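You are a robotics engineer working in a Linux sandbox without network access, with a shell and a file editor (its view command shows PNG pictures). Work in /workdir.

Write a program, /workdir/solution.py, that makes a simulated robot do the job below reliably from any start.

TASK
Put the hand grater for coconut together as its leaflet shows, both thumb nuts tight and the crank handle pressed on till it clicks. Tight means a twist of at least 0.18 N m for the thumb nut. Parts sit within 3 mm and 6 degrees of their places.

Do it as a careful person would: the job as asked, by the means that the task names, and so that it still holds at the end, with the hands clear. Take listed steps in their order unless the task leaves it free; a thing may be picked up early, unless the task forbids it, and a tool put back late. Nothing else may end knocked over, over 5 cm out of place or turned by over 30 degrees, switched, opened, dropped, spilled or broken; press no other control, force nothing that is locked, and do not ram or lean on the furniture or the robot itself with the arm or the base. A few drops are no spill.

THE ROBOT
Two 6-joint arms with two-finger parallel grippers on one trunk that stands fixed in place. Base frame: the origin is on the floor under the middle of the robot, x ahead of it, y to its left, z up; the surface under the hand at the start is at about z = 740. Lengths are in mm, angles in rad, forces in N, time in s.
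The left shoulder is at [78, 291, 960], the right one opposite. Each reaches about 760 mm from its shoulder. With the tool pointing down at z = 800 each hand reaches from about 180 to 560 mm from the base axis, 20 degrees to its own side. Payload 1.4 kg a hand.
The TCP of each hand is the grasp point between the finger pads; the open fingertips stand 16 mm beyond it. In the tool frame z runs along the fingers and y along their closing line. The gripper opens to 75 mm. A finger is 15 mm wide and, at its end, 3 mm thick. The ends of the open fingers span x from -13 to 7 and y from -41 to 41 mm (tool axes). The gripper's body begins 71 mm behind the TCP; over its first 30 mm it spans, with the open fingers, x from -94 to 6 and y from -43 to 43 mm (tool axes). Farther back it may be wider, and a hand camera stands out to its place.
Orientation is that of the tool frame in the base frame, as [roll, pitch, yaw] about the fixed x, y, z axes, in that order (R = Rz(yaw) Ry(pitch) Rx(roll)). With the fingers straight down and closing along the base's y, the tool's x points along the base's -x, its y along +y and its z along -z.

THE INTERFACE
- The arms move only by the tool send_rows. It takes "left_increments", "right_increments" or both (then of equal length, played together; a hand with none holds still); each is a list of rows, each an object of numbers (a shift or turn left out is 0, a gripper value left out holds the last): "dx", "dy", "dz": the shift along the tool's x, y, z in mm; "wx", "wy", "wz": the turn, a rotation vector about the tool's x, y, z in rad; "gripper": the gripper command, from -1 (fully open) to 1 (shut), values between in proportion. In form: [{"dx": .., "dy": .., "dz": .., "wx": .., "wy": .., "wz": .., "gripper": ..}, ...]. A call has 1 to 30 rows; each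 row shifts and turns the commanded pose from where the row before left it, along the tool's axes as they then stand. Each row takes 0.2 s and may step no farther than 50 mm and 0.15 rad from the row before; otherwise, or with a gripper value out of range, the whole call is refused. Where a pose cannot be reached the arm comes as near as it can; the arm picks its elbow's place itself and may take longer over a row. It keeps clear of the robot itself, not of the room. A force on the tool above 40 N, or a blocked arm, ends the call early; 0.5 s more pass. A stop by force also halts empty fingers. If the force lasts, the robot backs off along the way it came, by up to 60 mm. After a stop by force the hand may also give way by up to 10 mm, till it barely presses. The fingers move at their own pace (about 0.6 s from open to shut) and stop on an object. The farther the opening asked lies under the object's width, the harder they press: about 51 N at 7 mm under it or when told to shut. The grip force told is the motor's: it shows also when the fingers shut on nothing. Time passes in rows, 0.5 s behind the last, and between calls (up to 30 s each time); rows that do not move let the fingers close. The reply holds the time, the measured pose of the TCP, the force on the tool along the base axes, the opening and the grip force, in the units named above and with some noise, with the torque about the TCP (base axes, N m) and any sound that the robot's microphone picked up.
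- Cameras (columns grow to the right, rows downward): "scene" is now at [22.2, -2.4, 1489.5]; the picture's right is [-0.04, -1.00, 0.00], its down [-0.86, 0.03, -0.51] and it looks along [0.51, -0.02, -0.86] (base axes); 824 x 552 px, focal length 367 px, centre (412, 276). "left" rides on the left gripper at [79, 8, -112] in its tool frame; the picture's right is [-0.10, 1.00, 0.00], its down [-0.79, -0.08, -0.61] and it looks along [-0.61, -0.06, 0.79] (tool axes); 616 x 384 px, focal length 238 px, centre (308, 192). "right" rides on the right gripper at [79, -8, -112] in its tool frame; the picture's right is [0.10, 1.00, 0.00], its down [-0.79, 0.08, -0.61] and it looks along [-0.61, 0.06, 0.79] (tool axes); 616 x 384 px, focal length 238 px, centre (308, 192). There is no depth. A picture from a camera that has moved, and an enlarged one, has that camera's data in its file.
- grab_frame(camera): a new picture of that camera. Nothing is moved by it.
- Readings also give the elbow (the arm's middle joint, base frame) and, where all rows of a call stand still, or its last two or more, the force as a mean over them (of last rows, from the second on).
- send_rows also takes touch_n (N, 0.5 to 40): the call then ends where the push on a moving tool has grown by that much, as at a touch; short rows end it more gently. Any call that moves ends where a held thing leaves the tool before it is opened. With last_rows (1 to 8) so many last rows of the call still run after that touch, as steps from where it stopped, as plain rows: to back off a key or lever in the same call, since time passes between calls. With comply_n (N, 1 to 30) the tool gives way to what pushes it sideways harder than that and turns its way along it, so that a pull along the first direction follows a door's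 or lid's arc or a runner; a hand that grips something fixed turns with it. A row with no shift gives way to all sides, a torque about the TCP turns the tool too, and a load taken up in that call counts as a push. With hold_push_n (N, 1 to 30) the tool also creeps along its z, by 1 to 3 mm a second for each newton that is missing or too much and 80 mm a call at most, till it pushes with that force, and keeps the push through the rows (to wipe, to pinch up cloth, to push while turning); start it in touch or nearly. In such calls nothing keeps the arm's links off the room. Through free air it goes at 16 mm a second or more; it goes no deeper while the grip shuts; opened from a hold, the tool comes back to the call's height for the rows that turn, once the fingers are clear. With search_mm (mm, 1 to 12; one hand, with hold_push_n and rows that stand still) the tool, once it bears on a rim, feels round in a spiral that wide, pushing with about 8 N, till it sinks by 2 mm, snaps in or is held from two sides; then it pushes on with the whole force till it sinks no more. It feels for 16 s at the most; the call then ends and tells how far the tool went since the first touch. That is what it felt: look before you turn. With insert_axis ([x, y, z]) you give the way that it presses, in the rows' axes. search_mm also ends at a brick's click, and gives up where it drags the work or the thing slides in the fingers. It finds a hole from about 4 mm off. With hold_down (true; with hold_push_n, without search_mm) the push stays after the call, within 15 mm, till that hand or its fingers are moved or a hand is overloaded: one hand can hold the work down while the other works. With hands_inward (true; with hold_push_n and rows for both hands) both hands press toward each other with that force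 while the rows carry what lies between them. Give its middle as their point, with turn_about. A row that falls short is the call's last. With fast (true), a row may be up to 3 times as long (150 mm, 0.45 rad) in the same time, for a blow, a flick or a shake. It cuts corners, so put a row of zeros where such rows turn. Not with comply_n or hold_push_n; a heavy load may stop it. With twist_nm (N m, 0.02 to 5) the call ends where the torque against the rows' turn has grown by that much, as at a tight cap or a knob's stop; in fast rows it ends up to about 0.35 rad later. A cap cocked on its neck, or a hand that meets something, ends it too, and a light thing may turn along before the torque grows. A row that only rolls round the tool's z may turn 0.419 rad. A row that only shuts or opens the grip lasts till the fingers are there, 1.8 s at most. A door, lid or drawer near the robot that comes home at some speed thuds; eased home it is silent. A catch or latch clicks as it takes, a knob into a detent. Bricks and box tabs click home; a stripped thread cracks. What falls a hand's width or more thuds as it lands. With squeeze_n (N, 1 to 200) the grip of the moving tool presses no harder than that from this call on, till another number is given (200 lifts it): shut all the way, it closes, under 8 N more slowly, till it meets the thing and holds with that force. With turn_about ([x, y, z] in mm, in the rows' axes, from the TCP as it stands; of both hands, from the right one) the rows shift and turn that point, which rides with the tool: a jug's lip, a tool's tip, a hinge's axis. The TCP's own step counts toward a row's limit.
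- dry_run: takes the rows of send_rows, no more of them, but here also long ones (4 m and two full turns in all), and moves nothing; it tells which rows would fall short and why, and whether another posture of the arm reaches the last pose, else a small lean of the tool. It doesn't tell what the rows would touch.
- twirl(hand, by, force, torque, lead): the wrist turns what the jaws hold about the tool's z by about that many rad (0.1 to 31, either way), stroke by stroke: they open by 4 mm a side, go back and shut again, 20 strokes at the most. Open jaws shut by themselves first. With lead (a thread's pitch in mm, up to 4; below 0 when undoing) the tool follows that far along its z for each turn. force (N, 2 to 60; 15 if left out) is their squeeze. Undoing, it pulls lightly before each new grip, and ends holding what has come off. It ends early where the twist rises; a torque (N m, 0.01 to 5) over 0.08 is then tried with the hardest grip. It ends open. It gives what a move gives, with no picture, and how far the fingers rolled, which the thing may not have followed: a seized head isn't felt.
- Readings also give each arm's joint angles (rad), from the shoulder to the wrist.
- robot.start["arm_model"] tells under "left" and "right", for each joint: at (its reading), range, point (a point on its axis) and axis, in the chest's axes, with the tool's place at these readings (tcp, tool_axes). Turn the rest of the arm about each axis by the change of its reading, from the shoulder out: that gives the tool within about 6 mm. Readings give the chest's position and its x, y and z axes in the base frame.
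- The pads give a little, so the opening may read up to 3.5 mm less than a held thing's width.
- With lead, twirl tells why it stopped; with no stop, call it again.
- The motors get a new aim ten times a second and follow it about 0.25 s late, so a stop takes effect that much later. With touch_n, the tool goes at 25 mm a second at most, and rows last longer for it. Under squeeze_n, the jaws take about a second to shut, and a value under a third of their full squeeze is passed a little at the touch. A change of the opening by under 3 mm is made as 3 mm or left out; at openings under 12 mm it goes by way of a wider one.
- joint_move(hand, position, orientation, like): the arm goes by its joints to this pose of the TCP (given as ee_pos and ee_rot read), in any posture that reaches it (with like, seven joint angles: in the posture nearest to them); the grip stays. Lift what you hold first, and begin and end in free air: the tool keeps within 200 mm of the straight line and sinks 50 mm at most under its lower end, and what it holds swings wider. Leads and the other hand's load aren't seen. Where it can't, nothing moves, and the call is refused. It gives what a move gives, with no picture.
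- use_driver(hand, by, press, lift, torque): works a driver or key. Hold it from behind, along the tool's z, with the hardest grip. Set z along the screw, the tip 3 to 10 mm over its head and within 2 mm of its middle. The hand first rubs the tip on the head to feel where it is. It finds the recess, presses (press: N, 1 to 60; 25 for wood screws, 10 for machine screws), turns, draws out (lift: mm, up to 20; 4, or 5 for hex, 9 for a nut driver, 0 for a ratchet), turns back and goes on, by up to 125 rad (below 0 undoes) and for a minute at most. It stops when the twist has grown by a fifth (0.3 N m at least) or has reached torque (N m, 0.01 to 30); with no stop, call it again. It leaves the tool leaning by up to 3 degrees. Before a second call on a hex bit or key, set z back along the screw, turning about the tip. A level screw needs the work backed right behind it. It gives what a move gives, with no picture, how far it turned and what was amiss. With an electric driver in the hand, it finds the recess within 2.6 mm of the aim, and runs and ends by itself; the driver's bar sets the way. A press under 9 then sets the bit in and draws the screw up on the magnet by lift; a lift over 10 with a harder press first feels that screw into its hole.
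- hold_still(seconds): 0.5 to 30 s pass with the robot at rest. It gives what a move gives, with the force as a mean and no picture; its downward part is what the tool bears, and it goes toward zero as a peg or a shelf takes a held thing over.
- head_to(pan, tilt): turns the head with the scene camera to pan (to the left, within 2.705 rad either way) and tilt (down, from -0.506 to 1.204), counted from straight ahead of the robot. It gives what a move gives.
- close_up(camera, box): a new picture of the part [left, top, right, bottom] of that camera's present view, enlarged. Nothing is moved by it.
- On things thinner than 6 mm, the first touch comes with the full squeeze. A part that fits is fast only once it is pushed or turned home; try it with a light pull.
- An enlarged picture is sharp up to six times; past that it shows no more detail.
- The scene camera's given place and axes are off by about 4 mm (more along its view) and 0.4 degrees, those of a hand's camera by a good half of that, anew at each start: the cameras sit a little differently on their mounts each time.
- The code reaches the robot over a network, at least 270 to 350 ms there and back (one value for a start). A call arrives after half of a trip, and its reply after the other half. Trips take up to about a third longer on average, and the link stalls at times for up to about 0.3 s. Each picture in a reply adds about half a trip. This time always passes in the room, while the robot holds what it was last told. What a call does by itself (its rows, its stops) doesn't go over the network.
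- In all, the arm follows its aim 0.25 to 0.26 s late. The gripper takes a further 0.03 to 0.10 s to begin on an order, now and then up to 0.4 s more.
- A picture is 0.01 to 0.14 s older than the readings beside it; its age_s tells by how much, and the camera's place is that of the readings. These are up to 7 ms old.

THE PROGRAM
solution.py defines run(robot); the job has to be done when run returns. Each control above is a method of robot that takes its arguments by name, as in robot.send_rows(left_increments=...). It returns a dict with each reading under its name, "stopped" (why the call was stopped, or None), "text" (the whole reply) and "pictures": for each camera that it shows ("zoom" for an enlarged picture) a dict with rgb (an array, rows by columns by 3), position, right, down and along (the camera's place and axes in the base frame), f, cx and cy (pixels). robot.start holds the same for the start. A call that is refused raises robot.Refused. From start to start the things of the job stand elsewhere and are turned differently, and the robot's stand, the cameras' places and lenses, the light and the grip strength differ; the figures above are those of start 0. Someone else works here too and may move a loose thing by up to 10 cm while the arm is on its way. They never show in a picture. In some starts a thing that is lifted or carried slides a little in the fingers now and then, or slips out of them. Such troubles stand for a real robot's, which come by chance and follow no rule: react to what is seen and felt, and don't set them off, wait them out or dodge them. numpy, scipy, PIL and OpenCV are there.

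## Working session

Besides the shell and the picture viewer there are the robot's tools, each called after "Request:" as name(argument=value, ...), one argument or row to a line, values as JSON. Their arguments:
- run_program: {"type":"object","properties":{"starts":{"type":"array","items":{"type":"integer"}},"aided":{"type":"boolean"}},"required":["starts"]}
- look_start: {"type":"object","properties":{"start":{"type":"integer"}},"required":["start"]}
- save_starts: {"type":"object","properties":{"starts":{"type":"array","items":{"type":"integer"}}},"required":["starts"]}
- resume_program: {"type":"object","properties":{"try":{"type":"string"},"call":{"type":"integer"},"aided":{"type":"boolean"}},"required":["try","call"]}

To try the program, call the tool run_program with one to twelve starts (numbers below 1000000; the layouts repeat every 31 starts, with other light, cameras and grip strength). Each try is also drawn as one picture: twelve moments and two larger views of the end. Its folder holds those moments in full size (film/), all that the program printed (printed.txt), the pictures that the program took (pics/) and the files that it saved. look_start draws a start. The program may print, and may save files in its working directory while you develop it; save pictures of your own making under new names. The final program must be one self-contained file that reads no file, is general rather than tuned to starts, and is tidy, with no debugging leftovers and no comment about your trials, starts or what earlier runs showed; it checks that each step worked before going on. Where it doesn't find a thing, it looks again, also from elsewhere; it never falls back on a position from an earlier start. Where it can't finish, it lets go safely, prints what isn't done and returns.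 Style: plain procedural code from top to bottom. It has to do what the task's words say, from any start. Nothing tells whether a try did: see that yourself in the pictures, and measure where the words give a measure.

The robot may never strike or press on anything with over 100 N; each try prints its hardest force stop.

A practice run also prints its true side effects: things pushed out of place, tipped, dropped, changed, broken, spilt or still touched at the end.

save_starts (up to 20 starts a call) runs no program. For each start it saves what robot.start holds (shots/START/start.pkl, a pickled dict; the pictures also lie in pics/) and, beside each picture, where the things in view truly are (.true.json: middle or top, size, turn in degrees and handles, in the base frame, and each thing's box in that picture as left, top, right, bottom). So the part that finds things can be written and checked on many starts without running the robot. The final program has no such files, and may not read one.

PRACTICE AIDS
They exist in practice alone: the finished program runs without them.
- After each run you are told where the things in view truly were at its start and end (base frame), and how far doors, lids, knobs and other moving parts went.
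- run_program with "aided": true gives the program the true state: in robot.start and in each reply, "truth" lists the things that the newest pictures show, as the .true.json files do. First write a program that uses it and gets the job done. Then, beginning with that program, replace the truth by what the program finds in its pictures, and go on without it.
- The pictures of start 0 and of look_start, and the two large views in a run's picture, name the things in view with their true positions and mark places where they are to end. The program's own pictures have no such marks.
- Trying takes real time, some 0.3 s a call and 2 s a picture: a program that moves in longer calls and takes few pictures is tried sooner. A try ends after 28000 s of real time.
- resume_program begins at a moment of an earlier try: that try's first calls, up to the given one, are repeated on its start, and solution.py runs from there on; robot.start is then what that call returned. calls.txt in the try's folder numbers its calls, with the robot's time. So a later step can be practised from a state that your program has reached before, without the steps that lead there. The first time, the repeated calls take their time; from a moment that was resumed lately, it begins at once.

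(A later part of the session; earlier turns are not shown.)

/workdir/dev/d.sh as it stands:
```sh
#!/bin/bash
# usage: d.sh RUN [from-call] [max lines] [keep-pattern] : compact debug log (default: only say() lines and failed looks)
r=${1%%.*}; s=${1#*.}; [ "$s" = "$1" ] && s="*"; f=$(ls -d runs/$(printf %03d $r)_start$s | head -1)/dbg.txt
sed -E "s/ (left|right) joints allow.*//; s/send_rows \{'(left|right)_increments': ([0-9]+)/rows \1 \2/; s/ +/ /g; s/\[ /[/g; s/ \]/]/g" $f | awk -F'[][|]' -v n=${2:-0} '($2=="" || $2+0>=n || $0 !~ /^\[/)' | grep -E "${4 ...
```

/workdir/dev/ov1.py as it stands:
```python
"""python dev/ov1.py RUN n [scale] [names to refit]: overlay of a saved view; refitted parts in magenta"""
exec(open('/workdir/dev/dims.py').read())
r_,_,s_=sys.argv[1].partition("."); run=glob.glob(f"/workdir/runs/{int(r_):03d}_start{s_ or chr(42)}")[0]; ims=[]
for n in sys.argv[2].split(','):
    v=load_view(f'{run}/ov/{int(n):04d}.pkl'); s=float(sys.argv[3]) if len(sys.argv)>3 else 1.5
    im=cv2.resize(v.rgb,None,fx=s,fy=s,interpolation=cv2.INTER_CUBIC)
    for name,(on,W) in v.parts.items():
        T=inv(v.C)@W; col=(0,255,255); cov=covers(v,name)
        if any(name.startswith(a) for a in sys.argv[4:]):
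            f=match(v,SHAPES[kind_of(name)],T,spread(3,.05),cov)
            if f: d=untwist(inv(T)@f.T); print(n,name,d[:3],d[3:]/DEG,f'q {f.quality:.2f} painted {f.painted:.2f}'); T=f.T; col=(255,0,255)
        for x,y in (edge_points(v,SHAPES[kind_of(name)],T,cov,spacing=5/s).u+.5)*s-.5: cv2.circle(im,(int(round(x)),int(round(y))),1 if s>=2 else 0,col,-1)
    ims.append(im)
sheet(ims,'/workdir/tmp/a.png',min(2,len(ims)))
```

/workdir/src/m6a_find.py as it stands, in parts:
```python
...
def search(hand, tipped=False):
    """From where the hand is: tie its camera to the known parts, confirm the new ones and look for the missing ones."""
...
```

```bash
cd /workdir; dev/d.sh 50.68 505 100 "." | awk -F'[][|]' '$2<=598' | cut -c1-200 | grep -v "rows\|hold_still" | head -90
```

```text
[505|985] look right ('nut 2',) ok=True f=724 1.1s corr 1.4mm 0.35deg nut2 66/74/74/0.9
[505|985] PLAN nut 2 right 2.87 [-1. 1. 19.59 0.91 2.21 -0.38] [60. 55. 137. 0. 0. -0.26]
[508|992] look right ('nut 2',) ok=True f=724 1.1s corr 1.4mm 0.36deg pus 14/83/100/0.3 nut2 68/80/100/0.8
[510|995] look right ('nut 2',) ok=True f=720 1.0s corr 0.4mm 0.05deg nut2 68/80/99/0.6
[510|995] reach 40 [-0.01 2.8 0.54] [-0.91 -0.23 -0.06]
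[512|998] look right ('nut 2',) ok=True f=720 1.3s corr 0.7mm 0.09deg nut2 69/78/100/0.8
[512|998] reach 40 [0.99 -0.58 0.42] [0.13 -0.01 0.13]
[517|1006] look right ('nut 2',) ok=True f=721 1.1s corr 0.7mm 0.04deg nut2 49/82/100/1.2
[520|1016] look right ('nut 2', 'frame') ok=True f=347 1.6s corr 4.4mm 0.42deg fra 76/71/100/1.1 hop 483/80/99/4.4 pan 30/83/47/0.5 rol 34/82/97/0.3 blo1 12/69/42/0.4 nut1 89/77/84/0.8 nut2 50/77/100/
[520|1016] mouth 11.0
[522|1019] look right ('nut 2', 'frame') ok=True f=352 1.4s corr 0.5mm 0.13deg fra 110/80/100/0.9 hop 523/81/99/1.4 pan 58/53/34/1.5! rol 73/84/88/1.8 blo1 22/55/18/0.4! blo2 25/79/52/0.6 nut1 83/77/8
[522|1019] line up [-1.01 0.18 11.32] [0.46 0.43 -0.19]
[524|1023] look right ('nut 2', 'frame') ok=True f=352 1.4s corr 1.2mm 0.13deg fra 107/78/100/1.1 hop 511/81/99/1.4 pan 53/59/34/0.7 rol 71/83/77/1.5 blo1 23/62/9/0.3! blo2 24/78/42/0.6 nut1 81/77/94/
[524|1023] line up [0.81 -0.91 11.14] [-0.02 0.06 -0.1]
[526|1026] look right ('nut 2', 'frame') ok=True f=348 1.4s corr 1.6mm 0.27deg fra 106/80/100/2.0 hop 517/79/98/1.6 pan 60/48/7/1.5! rol 78/84/81/1.3 blo1 24/70/4/0.8! blo2 33/77/36/0.4 nut1 79/78/99/
[526|1026] line up [-1.66 0.94 9.86] [0.56 0.39 0.1]
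[528|1029] look right ('nut 2', 'frame') ok=True f=351 1.8s corr 0.1mm 0.01deg fra 105/79/100/0.6 hop 507/82/100/1.1 pan 51/54/24/0.6! rol 70/84/81/1.2 blo1 24/75/12/0.7! blo2 23/75/35/0.4 nut1 80/76/
[528|1029] line up [0.32 0.39 11.82] [0.14 0.17 0.03]
[530|1033] look right ('nut 2', 'frame') ok=True f=349 1.5s corr 0.6mm 0.08deg fra 100/82/100/0.8 hop 390/82/98/2.2 pan 55/50/9/1.2! rol 85/84/84/1.4 blo1 28/74/7/0.6! blo2 37/80/35/0.3 nut1 80/76/100
[530|1033] advance 0 1 [0.15 0.68 8.59] [-0.37 -0.17 0.03]
[533|1044] look right ('nut 2', 'frame') ok=True f=353 1.8s corr 0.4mm 0.11deg fra 105/81/100/0.7 hop 375/82/99/0.8 pan 50/64/20/0.8! rol 81/84/88/1.1 blo1 30/69/10/0.7! blo2 33/79/30/0.3 nut1 80/75/1
[533|1044] advance 0 2 [3.79 -0.43 8.82] [-0.27 -1.14 0.08]
[535|1047] look right ('nut 2', 'frame') ok=True f=352 1.6s corr 0.7mm 0.14deg fra 106/80/99/0.5 hop 374/81/99/1.0 pan 50/65/38/1.1 rol 82/84/91/0.7 blo1 30/74/13/0.7! blo2 35/80/40/0.3 nut1 80/77/99/
[535|1047] advance 0 3 [3.76 -0.46 8.86] [-0.68 -1.37 -0.11]
[538|1052] look right ('nut 2', 'frame') ok=True f=348 1.4s corr 1.4mm 0.27deg fra 104/79/100/1.1 hop 385/81/99/1.0 pan 50/59/22/0.5! rol 77/84/81/0.8 blo1 27/75/15/0.9! blo2 29/78/24/0.3 nut1 82/77/9
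[538|1052] line up [-0.11 1.45 10.17] [0.24 0.1 0.2]
[540|1055] look right ('nut 2', 'frame') ok=True f=348 1.4s corr 0.2mm 0.07deg fra 105/77/100/0.6 hop 382/83/99/1.0 pan 49/54/35/0.4 rol 73/84/78/0.7 blo1 26/68/15/0.6! blo2 26/75/35/0.4 nut1 80/76/99
[540|1055] line up [-0.36 0.81 10.98] [0.16 0.13 0.15]
[542|1059] look right ('nut 2', 'frame') ok=True f=345 1.4s corr 0.7mm 0.10deg fra 103/82/100/0.4 hop 379/81/99/1.0 pan 49/58/39/0.7 rol 80/84/80/0.7 blo1 28/67/11/0.6! blo2 30/75/43/0.2 nut1 81/77/98
[542|1059] advance 0 1 [-0.01 0.4 8.82] [-0.72 -0.2 -0.05]
[545|1069] look right ('nut 2', 'frame') ok=True f=338 1.5s corr 2.5mm 0.36deg fra 146/81/92/2.2 hop 347/82/99/0.5 pan 86/53/30/1.7! rol 99/81/85/0.5 blo1 32/75/3/0.7! blo2 66/78/41/0.6 nut1 87/78/100
[545|1069] advance 0 2 [-7.33 -3.51 -4.21] [-0.01 1.36 -0.97]
[548|1074] look right ('nut 2', 'frame') ok=True f=348 1.4s corr 2.0mm 0.32deg fra 104/82/100/1.4 hop 381/82/98/1.1 pan 48/55/60/0.9 rol 76/85/74/0.5 blo1 25/72/12/0.5! blo2 27/81/44/0.2 nut1 80/76/92
[548|1074] line up [2.18 1. 11.29] [0.01 -0.13 0.25]
[550|1077] look right ('nut 2', 'frame') ok=True f=350 1.3s corr 0.3mm 0.03deg fra 105/80/100/0.4 hop 384/82/99/0.9 pan 49/57/22/0.3! rol 75/84/76/0.5 blo1 27/74/4/0.7! blo2 29/78/41/0.2 nut1 80/77/99
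[550|1077] line up [0.39 0.54 11.86] [0.04 -0.17 0.19]
[552|1081] look right ('nut 2', 'frame') ok=True f=347 1.6s corr 0.6mm 0.11deg fra 102/83/98/0.5 hop 393/81/98/1.3 pan 53/50/47/0.8! rol 87/84/89/0.8 blo1 29/75/14/0.7! blo2 41/78/34/0.2 nut1 80/76/99
[552|1081] advance 0 1 [-0.2 0.63 8.63] [-0.55 -0.21 -0.09]
[555|1091] look right ('nut 2', 'frame') ok=True f=349 1.6s corr 0.4mm 0.11deg fra 105/80/100/0.6 hop 375/81/100/0.5 pan 48/61/46/0.8 rol 82/83/82/0.4 blo1 29/72/3/0.3! blo2 34/78/44/0.2 nut1 80/75/10
[555|1091] advance 0 2 [2.94 -1.67 8.76] [-0.64 -0.94 -0.22]
[557|1095] look right ('nut 2', 'frame') ok=True f=348 1.7s corr 0.5mm 0.13deg fra 104/81/100/0.6 hop 372/82/99/0.6 pan 48/64/27/0.7 rol 82/83/87/0.5 blo1 30/69/10/0.8! blo2 34/79/35/0.2 nut1 82/73/98
[557|1095] advance 0 3 [3.24 -2.02 8.73] [-0.81 -1.09 -0.12]
[560|1100] look right ('nut 2', 'frame') ok=True f=347 1.4s corr 1.1mm 0.18deg fra 102/81/100/0.8 hop 378/82/99/0.6 pan 51/55/29/0.5 rol 79/85/85/0.5 blo1 27/64/7/0.5! blo2 33/81/30/0.2 nut1 80/76/100
[560|1100] line up [-0.06 -0.18 8.89] [0.02 0.08 -0.08]
[562|1103] look right ('nut 2', 'frame') ok=True f=345 1.9s corr 0.9mm 0.11deg fra 99/82/100/0.5 hop 376/82/99/0.9 pan 48/60/38/0.1 rol 80/85/88/0.4 blo1 29/73/3/0.8! blo2 31/82/29/0.2 nut1 81/75/99/0
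[562|1103] advance 0 1 [0.65 -0.73 8.77] [-0.68 -0.51 -0.18]
[565|1114] look right ('nut 2', 'frame') ok=True f=344 1.6s corr 2.3mm 0.34deg fra 120/81/92/1.9 hop 345/82/100/1.1 pan 80/61/31/2.1 rol 98/82/89/1.8 blo1 34/69/3/0.7! blo2 44/79/57/1.0 nut1 91/77/98/
[565|1114] advance 0 2 [-1.45 -5.11 -3.2] [-0.13 -0.08 -0.8]
[568|1118] STROKES left 290 140 [-5.23 0. 27.56 0. 2.62 0.]
[571|1129] look left ('nut 2', 'frame') ok=True f=442 1.5s corr 1.4mm 0.33deg fra 197/83/100/1.5 hop 447/79/99/0.9 pan 261/71/74/1.2 rol 20/84/80/1.0 pus 143/75/87/0.7 nut1 40/82/98/0.3 nut2 66/69/98/
[573|1133] look left ('nut 2', 'frame') ok=True f=393 2.0s corr 0.7mm 0.09deg fra 195/81/99/0.6 hop 428/80/98/1.1 pan 270/73/79/1.0 pus 87/73/99/0.4 nut1 29/84/97/0.8 nut2 63/71/100/1.4
[579|1158] look left ('nut 2', 'frame') ok=True f=392 1.7s corr 0.4mm 0.07deg fra 191/80/99/0.5 hop 435/81/98/0.8 pan 261/73/76/0.8 pus 84/74/99/0.6 nut1 31/81/97/0.6 nut2 61/77/100/2.2
```

```bash
cd /workdir; cat > tmp/n1.py <<'E'
import re,glob,sys
import numpy as np
for d in sorted(glob.glob('runs/04[3-9]_start*')+glob.glob('runs/05*_start*')):
    try: L=open(d+'/dbg.txt').read().splitlines()
    except: continue
    cur=None
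    for l in L:
        m=re.search(r'PLAN (nut \d) (\w+) [\d.]+ \[(.*?)\] \[(.*?)\]',l)
        if m:
            if cur and len(cur)>1: print(*cur,'-> replan')
            g=np.array(m.group(3).split(),float)
            cur=[d[5:].replace('_start','.'),m.group(1)[-1]+m.group(2)[0], 't%d'%round(np.degrees(np.arccos(np.clip((21-g[2])/2*0+1,-1,1))))]
            from scipy.spatial.transform import Rotation as R
            M=R.from_rotvec(g[3:]).as_matrix(); cur[2]='t%+d'%round(np.degrees(np.arcsin(M[2,0])))
        elif cur and 'advance 0' in l:
            m=re.search(r'advance 0 (\S+) \[(.*?)\]',l); v=np.array(m.group(2).split(),float)
            cur.append('%s:%.0f/%.1f'%(m.group(1),np.hypot(v[0],v[1]),v[2]))
        elif cur and ('STROKES' in l or 'TROUBLE' in l or 'PLAN' in l):
            if len(cur)>3: print(*cur, '' if 'STROKES' in l else l[-40:])
            cur=None
E
python tmp/n1.py > tmp/n1.txt; wc -l tmp/n1.txt; awk 'NF<=4' tmp/n1.txt | awk '{print $3,$4}' | sort | tr '\n' ' '; echo; awk 'NF>4' tmp/n1.txt | cut -c1-230
```

```text
108 tmp/n1.txt
t+0 1:0/-0.2 t+0 1:0/-0.3 t+0 1:0/-0.3 t+0 1:0/0.1 t+0 1:0/0.1 t+0 1:0/0.1 t+0 1:0/0.6 t+0 1:0/1.0 t+0 1:0/1.1 t+0 1:1/-0.0 t+0 1:1/-0.1 t+0 1:1/0.5 t+0 1:1/0.5 t+0 1:1/0.6 t+0 1:1/0.6 t+0 1:1/0.9 t+0 1:1/0.9 t+0 1:1/1.1 t+0 1:1/1.1 t+0 1:1/1.1 t+0 1:1/1.9 t+0 1:1/2.0 t+0 1:1/2.4 t+15 1:0/0.1 t+15 1:0/0.3 t+15 1:0/1.8 t+15 1:1/-0.3 t+15 1:1/-0.3 t+15 1:1/-0.9 t+15 1:1/-1.6 t+15 1:1/0.0 t+15 1:1/0.2 t+15 1:1/0.4 t+15 1:1/0.6 t+15 1:1/0.8 t+15 1:1/0.9 t+15 1:1/0.9 t+15 1:1/1.3 t+15 1:1/1.3 t+15 1:1/1.3 t-15 1:0/-0.0 t-15 1:0/-0.2 t-15 1:0/-0.4 t-15 1:0/-0.8 t-15 1:0/0.1 t-15 1:0/0.2 t-15 1:0/0.4 t-15 1:0/0.6 t-15 1:1/-0.0 t-15 1:1/-0.1 t-15 1:1/-0.1 t-15 1:1/-0.2 t-15 1:1/-0.3 t-15 1:1/-0.3 t-15 1:1/-0.5 t-15 1:1/-0.6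 t-15 1:1/-0.6 t-15 1:1/-1.5 t-15 1:1/0.1 t-15 1:1/2.3 t-30 1:0/0.3 t-30 1:1/-0.0 t-30 1:1/-0.2 t-30 1:1/-0.2 t-30 1:1/-0.2 t-30 1:1/-0.2 t-30 1:1/-0.3 t-30 1:1/-0.3 t-30 1:1/-0.4 t-30 1:1/-0.4 t-30 1:1/-0.5 t-30 1:1/-0.6 t-30 1:1/0.1 t-30 1:1/0.2 t-30 1:1/0.5 t-30 1:2/-0.2 t-30 1:2/-0.4 t-30 1:2/-0.5 t-30 1:2/-0.5 t-30 1:2/-0.5 t-30 1:2/-0.6 t-30 1:2/-0.7 t-30 1:2/-0.7 t-30 1:2/-0.8 t-30 1:2/-1.0 t-30 1:2/-1.0 t-30 1:2/-1.2 t-45 1:1/0.1 
043.14 2l t+15 1:1/7.3 2:0/0.9 
043.15 2l t+0 1:2/2.7 2:2/2.5 3:2/2.7 1:1/9.6 2:3/2.8 3:3/2.9 1:1/2.7 2:1/2.5 3:1/2.6 1:1/9.1 2:1/2.3 
044.16 1l t+0 1:1/7.8 2:2/0.5 
044.2 2l t-30 1:0/6.5 2:2/-0.6 
044.8 1l t+15 1:2/7.0 2:1/-1.4 
044.8 2r t-45 1:1/8.5 2:5/-2.7 
045.17 2r t+15 1:2/8.6 2:1/1.4 
045.37 2r t-30 1:1/6.2 2:2/-0.6 
045.46 1r t+0 1:1/7.5 2:1/0.4 
045.7 2l t-30 1:1/5.2 2:3/-1.7 
048.38 2l t-30 1:1/6.2 2:7/5.8 1:1/5.9 2:2/-1.0 
048.40 1r t+15 1:1/6.8 2:2/0.3 
048.45 2l t+15 1:2/8.7 2:0/1.6 
049.49 2l t-15 1:1/5.3 2:2/-1.2 
049.65 1r t+0 1:1/7.7 2:1/0.6 
050.67 1l t+0 1:1/8.2 2:1/1.4 
050.67 2r t-15 1:0/4.8 2:2/-2.1 
050.68 2r t-45 1:1/8.6 2:4/8.8 3:4/8.9 1:0/8.8 2:8/-4.2 1:1/8.6 2:3/8.8 3:4/8.7 1:1/8.8 2:5/-3.2 
050.71 2r t-45 1:2/8.3 2:4/-2.3 
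050.78 1l t+0 1:1/9.0 2:1/1.5 
```

```bash
cd /workdir; python dev/ov1.py 50.68 562,565,571,573 1.0 2>&1 | tail -2
```

```text
(no output)
```

View /workdir/tmp/a.png

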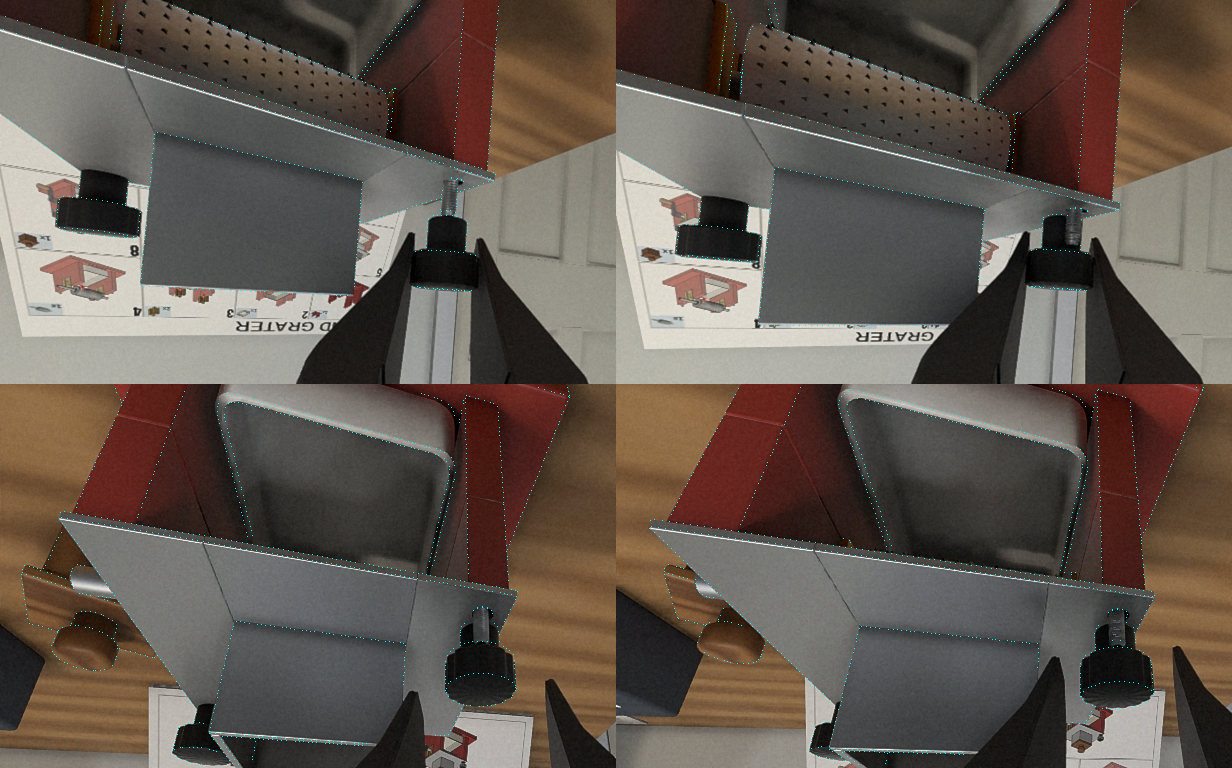

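```bash
cd /workdir; cat src/m6a_find.py
```

```text
# ---------------------------------------------------------------- finding parts in a picture

def outline(core, radius, step, turns, merit, rest=(0, 0, 0)):
    """How a part that lies in one way is searched for: a disc that shows its paint, the steps, and the merit of a find."""
    return Bag(core=np.array(core, float), radius=radius, step=step, turns=turns, merit=merit, rest=np.array(rest) * DEG)


# For each kind, first the way in which it is laid out, then the ways in which it may lie after a slip.
OUTLINES = dict(
    frame=[outline((0, 0, 18), 60, 10., range(0, 180, 6), .6)],
    hopper=[outline((0, 0, 3), 54, 6., range(0, 180, 6), .54)],
    pan=[outline((0, 0, 20), 36, 6., range(0, 180, 6), .61)],
    roller=[outline((0, 0, 0), 14, 4., range(0, 360, 6), .5)],
    crank=[outline((12, 0, 0), 6, 2.5, range(0, 360, 8), .62, (turn, 0, 0)) for turn in (88, -88)],
    block=[outline((0, 0, 18), 9, 2.5, range(0, 180, 10), .54), outline((0, 0, 14), 7, 2.5, range(0, 360, 10), .55, (90, 0, 0)),
           outline((0, 0, 9), 7, 2.5, range(0, 360, 10), .55, (0, 90, 0)), outline((0, 0, 12), 8, 2.5, range(0, 180, 10), .62, (180, 0, 0))],
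    nut=[outline((0, 0, 18), 6, 2.5, range(0, 360, step), merit, (0, turn, 0))
         for turn, step, merit in ((0, 360, .58), (69, 15, .58), (90, 15, .58), (180, 360, .63))],
    pusher=[outline((0, 0, 50), 20, 3.5, range(0, 180, 12), .59)]
    + [outline((0, 0, 26), 18, 3.5, range(0, 360, 10), .59, rest) for rest in ((83.6, 0, 0), (0, 81.8, 0))])
WOOD = PAINTS.index('wood')


def ring(radius, count=8):
    t = np.arange(count) * 2 * np.pi / count
    return np.c_[np.cos(t), np.sin(t), np.zeros(count)] * radius


def resting(kind, sort):
    """The pose of a part that lies on the table in that way, with its core over the origin."""
    T = pose(w=sort.rest)
    return shifted(T, apply(T, sort.core) * (-1, -1, 0) + UP * (TABLE - apply(T, SHAPES[kind].corners)[:, 2].min()))


def masked(view, covers):
    """The pixels that these solids hide."""
    mask = np.zeros(view.rgb.shape[:2], np.uint8)
    for solids, T, _ in covers:
        for C in (apply(T, s.corners) for s in solids):
            if C[:, 2].min() > 1:
                cv2.fillConvexPoly(mask, cv2.convexHull(np.int32(project(view, C).clip(-9999, 9999))), 1)
    return mask > 0


def in_sight(view, unhidden, C):
    """Which of the points C (camera axes) show in a view, and their pixels."""
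    u = project(view, C)
    return (C[..., 2] > 20) & (u > 0).all(-1) & (u < np.array(unhidden.shape[::-1]) - 1).all(-1) & pixels(unhidden[None], 0, u), u


def gripper_pixels(view):
    mask = masked(view, [view.gripper])
    mask[int(.7 * len(mask)):, int(.3 * mask.shape[1]):int(.74 * mask.shape[1])] = True
    return mask


def unhidden(view):
    """The pixels that show neither the gripper nor a known part."""
    return ~morph(masked(view, covers_in(view)) | gripper_pixels(view), cv2.MORPH_DILATE, 3)


def sightings(view, kind, sort):
    """Poses on the table at which a wide view may show a part of that kind, with their scores, best first."""
    body, T = SHAPES[kind], resting(kind, sort)
    back, free, paint = inv(camera(view.hand)), unhidden(view), PAINTS.index(body.solids[0].paint)
    core, reach = apply(T, sort.core), norm(apply(T, body.corners)[:, :2], axis=1).max()
    places = np.stack(np.meshgrid(np.arange(60, 820, sort.step), np.arange(-820, 820, sort.step), [0]), -1).reshape(-1, 3)
    C = apply(back, places + core)
    places = places[in_sight(view, free, C)[0] & (norm(C, axis=1) < 620)]
    promise = np.ones(len(places))
    for points, layer, least in ((core + ring(sort.radius), paint, .7), (UP * TABLE + ring(reach + 12, 16), WOOD, .3)):
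        shows, u = in_sight(view, free, apply(back, places[:, None] + points))
        share = np.sum(shows & pixels(view.paints, layer, u), 1) / np.maximum(shows.sum(1), .6 * len(points))
        places, promise = places[share >= least], (promise * share)[share >= least]
    busy = np.min([cv2.GaussianBlur(edges * free, (0, 0), 9) for edges in edge_maps(view)], 0)
    promise *= pixels(busy[None], 0, project(view, apply(back, places + core))) if paint == WOOD else 1
    scale = min(1, 620 / (sort.step * view.f))
    small, found = shrunk(view, scale), []
    for _ in range(12 if paint == WOOD else 5):
        if not promise.any():
            break
        patch = norm(places - places[promise.argmax()], axis=1) < 40 + reach / 4
        P, promise = places[patch & (promise > 0)], promise * ~patch
        for angle in sort.turns:
            S = pose(w=UP * angle * DEG) @ T
            points = edge_points(small, body, back @ shifted(S, P.mean(0)), [], 2.)
            few = slice(None, None, 1 + len(points.u) // 70)
            if len(points.u) < 10:
                continue
            C = apply(back @ S, points.P[few]) + (P @ back[:3, :3].T)[:, None]
            shows, u = in_sight(view, free, C)
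            n, side = points.n[few], np.round(np.arctan2(points.n[few, 1], points.n[few, 0]) * 8 / np.pi).astype(int) % 8
            inside, outside = [pixels(view.paints, points.paint[few], u + k * n / scale) for k in (-2, 2.5)]
            score = pixels(edge_maps(small), side, project(small, C)) * (.4 + .6 * inside)
            score *= 1 - .6 * (outside & points.rim[few] & (points.paint[few] != WOOD))
            score = np.sum(score * shows, 1) / np.maximum(shows.sum(1), .8 * len(n))
            found += [Bag(T=shifted(S, P[k]), score=score[k], sort=sort) for k in np.argsort(-score)[:2]]
    best = []
    for one in sorted(found, key=lambda one: -one.score):
        if len(best) < 6 and all(gap(one.T, b.T) @ np.array([1, 50]) > 25 for b in best):
            best.append(one)
    return best


def share_in_sight(view, name):
    """How much of a part's edges would show in a view if its own solids alone hid them."""
    body, T = now.parts[name].shape, inv(camera(view.hand)) @ where(name)
    C = apply(T, body.dots)
    shows, u = in_sight(view, np.ones(view.rgb.shape[:2], bool), C)
    for solids, S, _ in covers_in(view, name):
        shows &= ~hidden(solids, apply(inv(S), C), inv(S)[:3, 3], 0)
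    return shows.mean()


def merit_of(name, fit):
    """How surely a fit shows that part: by its edges, its paint within them, and other paint around them."""
    if not fit or not fit.good:
        return 0
    body, view, points = now.parts[name].shape, fit.view, fit.points
    paint = body.solids[0].paint
    paints = {s.paint for s in body.solids} | ({'steel'} if paint == 'black' else set())
    within = masked(view, [(body.solids, fit.T, 0)])
    inner = morph(within, cv2.MORPH_ERODE, 3) & ~masked(view, [view.gripper])
    filled = view.paints[[PAINTS.index(p) for p in paints]].any(0)[inner].sum() / max(inner.sum(), 1)
    beside = (points.u + (3 + view.f / 200) * points.n)[points.rim]
    beside = beside[~pixels((within | masked(view, covers_in(view, name)))[None], 0, beside)]
    alike = pixels(view.paints, PAINTS.index(paint), beside) & ~pixels(view.paints, WOOD, beside)
    return fit.quality * filled * (1 - alike.sum() / max(len(beside), 1) * (.15 if paint in ('steel', 'red') else .8))


def try_sighting(view, name, T, sort):
    """Note a part as it was sighted, along that line of sight, and measure it in an enlarged view."""
    note(name, 'table', T, flat_spread(T, 60, 1.5 / len(sort.turns) if len(sort.turns) > 1 else .01))
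    sight = unit(apply(inv(T), camera(view.hand)[:3, 3]) - sort.core)
    A = (np.eye(3) - np.outer(sight, sight)) @ np.c_[np.eye(3), np.cross(sort.core, np.eye(3))] / (.5 * sort.step)
    absorb(slope(lambda: inv(camera(view.hand)) @ where(name), [view.hand, name]), A.T @ A, np.zeros(6))
    fit = measure(view, name)
    return merit_of(name, fit) * (share_in_sight(view, name) > .8)


def spot(wide, name, sorts):
    """Look for a part that is not noted yet: try its best sightings, the best also turned, and keep what fits best."""
    before, best = (now.x, now.P), None
    seen = [sightings(wide, kind_of(name), sort)[:4 if len(sorts) == 1 else 2] for sort in sorts]
    least = max([.33] + [.8 * one.score for one in sum(seen, [])])
    for one in [one for one in sum(seen, []) if one.score > least] + [None]:
        if one is None:
            if not best or len(best.sort.turns) == 1:
                break
            core = apply(best.part.pose, best.sort.core)
            one = Bag(T=shifted(pose(w=UP * best.sort.turns.stop / 2 * DEG) @ shifted(best.part.pose, -core), core), sort=best.sort)
        now.x, now.P = before[0].copy(), before[1].copy()
        merit = try_sighting(photo(wide.hand, apply(one.T, SHAPES[kind_of(name)].corners)), name, one.T, one.sort)
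        part = now.parts.pop(name)
        say('sighting', name, round(merit, 2), level(one.T), one.sort.rest / DEG)
        if merit - one.sort.merit > (best.lead if best else 0):
            best = Bag(lead=merit - one.sort.merit, state=(now.x, now.P), part=part, sort=one.sort)
    now.x, now.P = best.state if best else before
    if best:
        now.parts[name] = best.part
        now.unsure[name] = camera(wide.hand)[:3, 3]
    return bool(best)


def confirm(wide, name):
    """Look at a newly found part from a second place; it is forgotten if it is not there."""
    eye = camera(wide.hand)[:3, 3]
    if norm(eye - now.unsure[name]) > 60 and norm(eye - where(name)[:3, 3]) < 560 and share_in_sight(wide, name) > .85:
        view = photo(wide.hand, apply(where(name), now.parts[name].shape.corners))
        fit = measure(view, name, leeway(name))
        merit = merit_of(name, fit)
        say('confirm', name, round(merit, 2))
        del now.unsure[name]
        if merit < OUTLINES[kind_of(name)][0].merit - .1:
            del now.parts[name]


def missing():
    return sorted((name for name in NAMES if name not in now.parts), key=lambda name: list(OUTLINES).index(kind_of(name)))


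def search(hand, tipped=False):
    """From where the hand is: tie its camera to the known parts, confirm the new ones and look for the missing ones."""
    look(hand)
    wide = now.view
    if not now.parts or any(fit and fit.good for name, fit in now.fits.items() if now.parts[name].on != hand):
        for name in list(now.unsure):
            confirm(wide, name)
        in_vain = set()
        for name in missing():
            sorts = OUTLINES[kind_of(name)]
            if kind_of(name) not in in_vain and not spot(wide, name, sorts if tipped else sorts[:1]):
                in_vain.add(kind_of(name))
    return wide


def hull(points):
    """The cells within the hull of points that are given in cells, column first."""
    return cv2.fillConvexPoly(np.zeros(CELLS, np.uint8), cv2.convexHull(np.int32(np.round(points))), 1) > 0


def morph(cells, how, size):
    return cv2.morphologyEx(np.uint8(cells), how, np.ones((size, size))) > 0


def table_top(wooden, near):
    """The cells between the table's ends and behind its front edge, which the wooden cells near the parts show best."""
    angle = cv2.minAreaRect(np.float32(CELL_MIDDLES[wooden & near, :2]))[2] * DEG
    along, depth = sorted(np.moveaxis((CELL_MIDDLES @ rot(UP * angle))[..., :2], 2, 0), key=lambda side: -np.ptp(side[wooden]))
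    depth = depth * np.sign(depth[wooden & near].mean())
    return (depth > depth[wooden & near].min() + 5) & (along > along[wooden].min() + 5) & (along < along[wooden].max() - 5)


def map_table(views):
    """From the views of the survey: which cells are bare table, and how high other things may stand on the rest."""
    shown, bare = np.zeros(CELLS), np.zeros(CELLS)
    for view in views:
        steady = now.x[SLOT[view.hand]]
        back = inv(ARM_BASE[view.hand] @ twist(steady[12:18]) @ chain(view.joints + steady[:6]) @ mount(view.hand))
        parts = masked(view, [(part.shape.solids, back @ where(name), 0) for name, part in now.parts.items()])
        covered = morph(parts | gripper_pixels(view), cv2.MORPH_DILATE, 7)
        plain = view.paints[WOOD] & (norm(np.gradient(view.image[..., 0]), axis=0) < .065)
        C = apply(back, CELL_MIDDLES)
        shows, u = in_sight(view, ~covered, C)
        shows &= norm(C, axis=-1) < 750
        shown += shows
        bare += shows & pixels(morph(plain | covered, cv2.MORPH_ERODE, 5)[None], 0, u)
    under = np.any([footprint(part.shape, where(name), 1) for name, part in now.parts.items()], 0)
    clear = under | (bare >= np.maximum(1, .35 * shown))
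    between = hull(np.argwhere(under)[:, ::-1])
    top = table_top(morph(clear, cv2.MORPH_OPEN, 6) | under, morph(between, cv2.MORPH_DILATE, 31))
    clutter = morph(morph(top & ~clear, cv2.MORPH_CLOSE, 3) & ~under, cv2.MORPH_OPEN, 3)
    now.ground = TABLE + clutter * np.clip(1.5 * CELL * cv2.distanceTransform(np.uint8(clutter), cv2.DIST_L2, 5), 80, 200)
    beside = top & morph(between, cv2.MORPH_DILATE, 25) & morph(bare >= np.maximum(2, .7 * shown), cv2.MORPH_CLOSE, 3)
    now.table = (between | beside) & ~clutter


# ---------------------------------------------------------------- surveying the table

def viewpoint(hand, inward, out, roll):
    """A pose high over the table: turned inward and rolled by these angles, and near (0) or far (1)."""
    side = 1 if hand == 'right' else -1
    return ARM_BASE[hand] @ chain([side * inward * DEG, .1 + .28 * out, 1.55 - .28 * out, 1.44, 0, side * roll * DEG])


def viewpoints():
    return [(hand, viewpoint(hand, inward, out, roll)) for hand in HANDS
            for inward in (-25, 0, 25, 50) for out in (0, 1) for roll in (-95, 0, 95)]


def look_from(hand, T):
    park(other(hand))
    if not held_by(hand):
        set_fingers(hand, 0)
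    travel(hand, T)


def seen_well(hand, T, P):
    """How well the hand's camera would see points with the tool at T, from 0 to 1."""
    lens, C = now.lens[hand], apply(inv(T @ mount(hand)), P)
    u = np.abs(project(lens, C) - lens.centre * (1, .72)) / lens.centre
    behind_hand = (project(lens, C)[..., 1] > lens.centre[1] * (.72 + 1.6 * u[..., 0])) & (u[..., 0] < .5)
    return ((C[..., 2] > 20) & (u < (.88, .6)).all(-1) & ~behind_hand) * np.clip((600 - norm(C, axis=-1)) / 200, 0, 1)


def survey(first=(), near=None):
    """Look from the given places, then from those that show most of what is still wanted, till all parts are sure."""
    places, views, first, seen, hand = viewpoints(), [], list(first), np.zeros(CELLS), None
    while first or missing() or now.unsure:
        if len(views) > 24:
            raise Trouble(f"the {' and '.join(missing() + list(now.unsure))} cannot be found")
        if first:
            hand, T = first.pop(0)
        else:
            known = np.array([where(name)[:3, 3] for name in now.parts] if near is None else [near]).reshape(-1, 3)
            off = norm(CELL_MIDDLES[:, :, None, :2] - known[:, :2], axis=-1).min(-1, initial=600)
            wanted = (np.exp(-(off / 150) ** 2) + .01) * .3 ** seen * bool(missing())

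            def gain(place):
                sure = sum(seen_well(*place, where(name)[:3, 3]) for name, eye in now.unsure.items()
                           if norm((place[1] @ mount(place[0]))[:3, 3] - eye) > 80)
                return (np.sum(wanted * seen_well(*place, CELL_MIDDLES)) / (wanted.sum() + 1e-9) + sure / 3) * (1 if place[0] == hand else .8)

            hand, T = places.pop(int(np.argmax([gain(place) for place in places])))
        look_from(hand, T)
        views.append(search(hand, tipped=near is not None or len(views) > 14))
        seen += seen_well(hand, T, CELL_MIDDLES)
        say('view', hand, 'missing', missing(), 'unsure', list(now.unsure))
    return views
```

```bash
cd /workdir; cat src/m8a_tow.py; cat tmp/st.py; grep TRUTH runs/050_start71/dbg.txt | tail -1 | cut -c1-600;  grep TRUTH runs/050_start79/dbg.txt | tail -1 | cut -c1-600
```

```text
# ---------------------------------------------------------------- drawing the frame nearer
#
# The thumb nuts are hard to fit with the arm stretched, so a frame that stands far off is slid into easy reach.

EASY_REACH, LIFT = 475., 8.


def farthest_stud(shift):
    studs = apply(where('frame'), [(60, 55, 0), (-60, -55, 0)]) + shift
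    return np.min([norm((studs - ARM_BASE[hand][:3, 3])[:, :2], axis=1) for hand in HANDS], 0).max()


def corridor(shift):
    """The cells that the frame comes near when it is slid by that much."""
    corners = apply(where('frame'), SHAPES['frame'].solids[0].corners)
    return footprint(Bag(corners=np.r_[corners, corners + shift]), np.eye(4), 2)


def tow_grip(shift, skip):
    """The best hand and grip to slide the frame by that much, or None. The named parts will be out of the way."""
    take = where('frame') @ np.array([grip.T for grip in GRIPS['frame']])
    load = [name for name, part in now.parts.items() if part.on == 'frame']
    pull, best = unit(shift) * (10 + 2 * len(load)) + UP * LIFT, None
    things, others = obstacles(skip), obstacles([*skip, *load, 'frame'])
    for hand in HANDS:
        bent = np.abs([wind_up(inv(ARM_BASE[hand]) @ shifted(take, shift * s), pull) for s in (0, 1)]).max((0, 2))
        costs = (take_costs(hand, take) + strain(hand, [take, shifted(take, shift)], pull) + strain(hand, pick_poses(shifted(take, shift)))
                 + np.where(bent < .4, (bent / .2) ** 2, np.inf)
                 + (np.cross(take[:, :3, 3] - where('frame')[:3, 3], unit(shift))[:, 2] / 60) ** 2)
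        for k in np.argsort(costs)[:8]:
            if costs[k] < (best.cost if best else np.inf):
                grip = GRIPS['frame'][k]
                cost = costs[k] + crowding(pick_poses(take[k])[:3], grip.opening, things)
                cost += crowding([shifted(take[k], shift * s + UP * dz) for s in (.3, .6, 1) for dz in (0, -12)], grip.opening, others)
                if cost < (best.cost if best else np.inf):
                    best = Bag(hand=hand, grip=grip, cost=cost, shift=shift, force=pull @ unit(shift))
    return best


def easy_to_take(name, things, limit):
    """Whether some grip takes a loose part from among these things for less than that cost."""
    grips = GRIPS[kind_of(name)]
    take = where(name) @ np.array([grip.T for grip in grips])
    costs = np.min([take_costs(hand, take) for hand in HANDS], 0)
    return any(costs[g] + crowding(pick_poses(take[g])[:3], grips[g].opening, things) < limit for g in np.argsort(costs)[:40])


def hemmed_in(name, built, limits):
    """Whether the frame, with the things to be built on it, makes it cost more than a limit to take a loose part."""
    others = obstacles([n for n, part in now.parts.items() if 'frame' in (n, part.on)])
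    return gap(where(name), where('frame'))[0] < 280 and any(
        not easy_to_take(name, obstacles() + built, limit) and easy_to_take(name, others, limit - .7) for limit in limits)


def after_tow(shift, loose):
    """With the frame slid by that much: whether the crank can be pressed on, and which of the loose parts are hemmed in."""
    frame = now.parts['frame']
    home, frame.pose = frame.pose, shifted(frame.pose, shift)
    fits = any(crank_cost(S) < np.inf for S in HALF_TURNS)
    hemmed = [name for name in loose if fits and hemmed_in(name, [], (4, 20))]
    frame.pose = home
    return fits, hemmed


def tow_plan(gone):
    """Where to slide the frame, how, and which parts are in its way; or None if it is best left where it is.

    The parts named as gone can be fitted first, so it costs nothing if they are in the way.
    """
    def stretch(shift):
        return max(farthest_stud(shift) - EASY_REACH, 0) / 20

    loose = {name: footprint(part.shape, where(name)) for name, part in now.parts.items() if part.on == 'table' and name != 'frame'}
    free, here, choices = now.table & (now.ground <= TABLE), corridor(0), []
    for x, y in product(range(-240, 1, 15), range(-210, 211, 15)):
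        shift = np.array([x, y, 0.])
        cost = 1 + stretch(shift) + norm(shift) / 150
        if cost < stretch(0) and free[corridor(shift) & ~here].all():
            way = corridor(shift) & ~here
            blockers = [name for name, cells in loose.items() if (cells & way).any()]
            choices.append((cost + .7 * len(set(blockers) - set(gone)), shift, blockers))
    choices, tries = sorted((choice for choice in choices if choice[0] < stretch(0)), key=lambda choice: choice[0]), 0
    while choices and tries < 60:
        (_, shift, blockers), tries = choices.pop(0), tries + 1
        plan = tow_grip(shift, blockers)
        fits, hemmed = after_tow(shift, [name for name in loose if name not in blockers]) if plan else (False, [])
        if fits:
            plan.blockers = {name: corridor(shift) | cells_near(where('frame')[:3, 3] + shift, 180 * (name in hemmed))
                             for name in blockers + hemmed}
            stuck = {name for name, keep_clear in plan.blockers.items()
                     if name not in gone and not set_down_plan(name, spots(name, keep_clear))}
            if not stuck:
                return plan
            choices = [choice for choice in choices if not stuck & set(choice[2]) or norm(choice[1] - shift) > 50]
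    return None


def tow(hand, grip, shift, force):
    """Pinch a wall and pull, as hard as it takes and a little upward, till the frame has come that far."""
    reach_for(hand, 'frame', grip)
    now.failed.pop()
    set_grip(hand, 0, squeeze_n=200)
    if abs(opening_of(hand) - grip.width) > 4:
        raise Trouble('the fingers did not close well on the frame')
    start, frame, most = tool(hand), now.parts['frame'], force + 7
    back = max(AHEAD, clear_of('frame', start, grip.width))
    home, force = frame.pose, force - 6
    for _ in range(24):
        come = (tool(hand)[:3, 3] - start[:3, 3]) * (1, 1, 0)
        if (shift - come) @ unit(shift) < 8:
            break
        step = unit(shift - come) * min(20, norm(shift - come))
        pull = unit(step) * force + UP * LIFT
        blocked = play(hand, straight(hand, order_for(hand, shifted(start, come + step), pull), 12.), ends_by='blocked')
        moved = (tool(hand)[:3, 3] - start[:3, 3]) * (1, 1, 0) - come
        say('tow', come + moved, force, err(hand, shifted(start, come + moved)), truth_of('grater frame'))
        stuck = force == most and norm(moved) < 4
        force = min(force + np.clip(.12 * (step - moved) @ unit(step), -2, 2), most)
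        frame.pose = shifted(home, come + moved)
        now.way_back[hand] = backed(shifted(start, come + moved), back)
        doubt_more('frame', flat_spread(where('frame'), 2, .02))
        if blocked or stuck:
            break
    slide(hand, axes(*start[:3, :3].T, tool(hand)[:3, 3]), step=15.)
    set_grip(hand, grip.opening)
    slide(hand, now.way_back.pop(hand), step=12.)
    must_see(hand, 'frame')


def draw_near(gone=()):
    """Slide the frame nearer, a few times at most, if that is worth it and none of the parts named as gone is in the way."""
    effort = 0
    while effort < 4 and (plan := tow_plan(gone)) and not plan.blockers.keys() & gone:
        say('TOW', plan.hand, plan.shift, list(plan.blockers), untwist(plan.grip.T), round(plan.cost, 1), farthest_stud(0), farthest_stud(plan.shift))
        effort += .3 if plan.blockers else 1
        if plan.blockers:
            move_aside(*next(iter(plan.blockers.items())))
        else:
            now.pan_is_flat = now.pan_is_home = False
            tow(plan.hand, plan.grip, plan.shift, plan.force)


# ---------------------------------------------------------------- the steps that need the frame near

def fit_pan(name):
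    if now.parts[name].on != 'frame':
        if now.parts[name].on == 'table' and not nudge_plan([where('frame') @ pose((0, 0, 18))]):
            draw_near()
        lay_pan()
    if not nudge_plan([where(name), where('frame') @ pan_home()]):
        draw_near()
    centre_pan()


def bring_frame(_):
    """Blocks that are in the way are fitted first if the hands reach both slots. Sliding shakes the pan about."""
    blocks = [name for name in ('block 1', 'block 2') if now.parts[name].on == 'table']
    reached = blocks and put_costs(GRIPS['block'], block_goals(), HANDS).min((0, 2)).reshape(-1, 2).min(1).max() < 2.5
    draw_near(blocks if reached else ())
    if not now.pan_is_home:
        centre_pan()


def fit_roller(name):
    """Parts that the grater would hem in are moved off while they can still be taken."""
    built = [(SHAPES['roller'], where('frame') @ S @ pose((0, 0, 100))) for S in HALF_TURNS]
    for loose in NAMES[NAMES.index(name) + 1:]:
        if now.parts[name].on == 'table' and hemmed_in(loose, built, (2.2, 4, 20)):
            plan = set_down_plan(loose, spots(loose, cells_near(where('frame')[:3, 3], 190)))
            if plan:
                move(loose, plan)
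        if loose == 'hopper':
            built.append((SHAPES[loose], where('frame') @ pose((0, 0, 128))))
    seat(name, roller_goals)
exec(open('/workdir/dev/dims.py').read())
def say(*a): print(*a)
def state(rs,n):
    """checkpoint before call n, with the parts as in view n"""
    r_,_,s_=rs.partition("."); run=glob.glob(f"/workdir/runs/{int(r_):03d}_start{s_}")[0]
    ck=max(int(f.split('/ck')[1][:-4]) for f in glob.glob(run+'/ck*.pkl') if int(f.split('/ck')[1][:-4])<=n)
    restore(Bag(start={}),f'{run}/ck{ck}.pkl'); v=load_view(f'{run}/ov/{n:04d}.pkl')
    L=[e for e in pickle.load(open(run+'/log.pkl','rb')) if e['n']<=n and 'left_ee_pos' in e['reply']]
    now.reply=L[-1]['reply']; now.read={h:read_pose(now.reply,h) for h in HANDS}
    now.parts={}
    for name,(on,W) in sorted(v.parts.items(),key=lambda kv:kv[0]!='frame'):
        note(name,on,inv(where(on))@W,spread(.5,.005))
    return v
[352|760] TRUTH frame [494.0, -94.0, 812.0] -100.0 | pan [ 1.16 -0.81 36.  ] y-1 t0 | block [-59.84  -0.4  104.  ] y0 t0 | block [ 60.01  -0.59 104.  ] y0 t0 | roller [ 15.12   0.64 100.  ] y270 t90 | hopper [  0.98   0.17 153.  ] y180 t0 | nut [-60.31 -55.31 145.  ] y-23 t0
[313|553] TRUTH frame [458.0, -70.0, 812.0] -100.0 | pan [ 0. -0. 36.] y1 t0 | block [-59.84  -0.4  104.  ] y180 t0 | block [ 60.01  -0.59 104.  ] y0 t0 | roller [ 15.29  -0.35 100.  ] y270 t90 | hopper [  1.16  -0.81 153.  ] y0 t0
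```

```bash
cd /workdir; dev/d.sh 50.71 417 100 "." | awk -F'[][|]' '$2<=470' | cut -c1-200 | grep -v "rows\|hold_still" | head -50; ls runs/050_start71/ | head -30; ls runs/050_start71/ov | tail -25 | tr '\n' ' '
```

```text
[417|931] look right ('nut 2', 'frame') ok=False f=395 1.4s corr 0.8mm 0.18deg fra 395/76/94/0.8 hop 357/80/91/1.3 pan 68/65/94/1.2 rol 64/76/50/0.5 cra 44/74/70/0.3 blo1 156/68/92/1.1 nut2 60/36/0/0.
[417|931] TROUBLE nut 2 the right camera does not find the nut 2 
[424|943] look right ('nut 2',) ok=False f=720 1.9s corr 1.5mm 0.27deg fra 185/84/99/0.8 hop 382/77/100/1.2 rol 82/81/93/1.8 blo1 105/83/21/1.8 nut2 72/19/0/0.4!
[426|950] look right ('nut 2',) ok=False f=721 1.8s corr 2.0mm 0.15deg fra 22/83/32/0.4 hop 414/69/100/2.2 pan 47/83/55/0.7 rol 32/83/100/1.3 nut2 58/21/0/0.6!
[428|955] look right ('nut 2',) ok=False f=721 1.7s corr 1.2mm 0.14deg fra 58/82/91/0.4 hop 223/75/100/0.7 rol 36/84/89/0.2 blo1 90/79/50/0.7 nut2 61/34/2/1.2!
[430|957] look right ('nut 2',) ok=False f=720 1.7s corr 1.1mm 0.24deg fra 84/77/95/0.5 hop 515/75/99/2.2 rol 53/82/85/1.3 blo1 107/71/86/0.4 nut2 69/34/10/2.8!
[432|962] look right ('nut 2',) ok=False f=721 1.8s corr 1.0mm 0.35deg fra 123/75/94/1.0 hop 108/85/71/0.7 rol 33/81/64/1.0 blo1 63/84/92/0.9 nut2 67/40/0/3.7!
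[434|966] look right () ok=True f=238 1.3s corr 1.6mm 0.42deg fra 235/77/97/0.4 hop 121/82/99/1.2 pan 49/80/90/0.8 rol 20/47/100/0.2! pus 24/82/100/1.3 cra 19/81/100/0.6 blo1 34/65/6/0.4! nut1 27/74/1
[435|966] sighting nut 2 0.55 [490. -280. 0.] [0. 0. 0.]
[436|966] sighting nut 2 0.54 [509.55 -290.9 2.62] [0. 69. 0.]
[437|966] sighting nut 2 0 [511.8 -280. 3.14] [0. 69. 0.]
[438|966] sighting nut 2 0.7 [495. -282.5 3.14] [0. 180. 0.]
[438|966] view right missing [] unsure ['nut 2']
[440|974] look right () ok=True f=238 1.3s corr 2.5mm 0.30deg fra 87/81/87/1.1 hop 44/81/100/0.5 rol 12/67/83/0.1 pus 107/79/96/0.4 cra 49/81/76/0.3 blo1 24/60/88/0.1 nut2 34/58/100/0.7
[441|974] confirm nut 2 0
[441|974] view right missing ['nut 2'] unsure []
[443|982] look right () ok=True f=238 1.4s corr 2.5mm 0.38deg fra 209/71/97/0.5 hop 311/77/98/2.1 pan 96/79/84/0.7 rol 19/76/100/0.6 pus 83/73/100/0.5 cra 79/82/100/1.0 nut1 42/75/100/1.7
[443|982] view right missing ['nut 2'] unsure []
[445|990] look right () ok=True f=238 1.2s corr 1.7mm 0.15deg fra 124/76/97/0.5 hop 335/80/95/0.4 rol 37/57/86/0.4 pus 125/74/100/0.6 cra 57/73/100/0.5 blo1 35/67/14/0.8! nut1 32/80/97/0.7
[446|990] sighting nut 2 0 [197.16 -122.61 -1.83] [0. 90. 0.]
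[446|990] view right missing ['nut 2'] unsure []
[448|999] look right () ok=True f=238 1.3s corr 0.3mm 0.17deg fra 60/74/80/0.5 hop 49/85/100/0.7 rol 24/50/100/0.2! pus 128/70/100/0.7 cra 26/79/100/0.6
[449|999] sighting nut 2 0.63 [495. -280. 0.] [0. 0. 0.]
[450|999] sighting nut 2 0.72 [495. -282.5 3.14] [0. 180. 0.]
[450|999] view right missing [] unsure ['nut 2']
[452|1006] look right () ok=True f=238 1.2s corr 0.8mm 0.18deg fra 253/75/96/0.4 hop 274/81/100/1.1 pan 44/76/86/0.4 rol 20/35/90/0.3! pus 47/73/100/1.5 blo1 44/66/75/0.4 nut1 39/82/100/0.9 nut2 30/72
[453|1006] confirm nut 2 0.67
[453|1006] view right missing [] unsure []
[453|1006] MOVE nut 2 right 3.95 [-0. -5.39 -6.87 -0.27 -0.27 -1.55] [504.32 125.71 2.79]
[456|1042] look right ('nut 2',) ok=False f=721 1.1s corr 1.9mm 0.59deg fra 88/84/100/1.3 nut2 93/19/88/1.7!
[456|1042] TROUBLE nut 2 the right camera does not find the nut 2 
[460|1053] look right ('nut 2',) ok=True f=721 1.4s corr 2.1mm 0.36deg fra 44/86/100/0.2 rol 22/68/100/0.6 nut2 97/78/98/0.5
[460|1053] MOVE nut 2 right 3.94 [-0. -5.39 -6.87 -0.27 -0.27 -1.55] [504.32 125.71 2.79]
[463|1067] look right ('nut 2',) ok=False f=721 1.2s corr 2.3mm 0.38deg fra 90/83/100/1.3 nut2 93/19/87/2.4!
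[463|1067] TROUBLE nut 2 the right camera does not find the nut 2 
[467|1078] look right ('nut 2',) ok=True f=721 1.3s corr 2.0mm 0.44deg fra 44/86/100/0.2 rol 22/70/100/0.5 nut2 97/80/98/0.5
[467|1078] MOVE nut 2 right 3.94 [-0. -5.39 -6.87 -0.27 -0.27 -1.55] [504.32 125.71 2.79]
[470|1092] look right ('nut 2',) ok=False f=721 1.3s corr 2.2mm 0.47deg fra 95/83/100/1.3 nut2 93/19/86/2.3!
[470|1092] TROUBLE nut 2 the right camera does not find the nut 2 
 File "/workdir/src/m9_run.py", line 132, in run
 persist(step, name)
 ~~~~~~~^^^^^^^^^^^^
 File "<string>", line 3, in persist
 File "/workdir/src/m9_run.py", line 88, in persist
calls.txt
ck113.pkl
ck165.pkl
ck194.pkl
ck224.pkl
ck273.pkl
ck352.pkl
ck62.pkl
dbg.txt
film
film.png
log.pkl
ov
pics
printed.txt
solution.py
0448.pkl 0452.jpg 0452.pkl 0456.jpg 0456.pkl 0460.jpg 0460.pkl 0463.jpg 0463.pkl 0467.jpg 0467.pkl 0470.jpg 0470.pkl 0474.jpg 0474.pkl 0477.jpg 0477.pkl 0481.jpg 0481.pkl 0484.jpg 0484.pkl 0488.jpg 0488.pkl 0491.jpg 0491.pkl 
```

```bash
cd /workdir; python dev/ov1.py 50.71 452,456,460,434 1.0 2>&1 | tail -2
```

```text
(no output)
```

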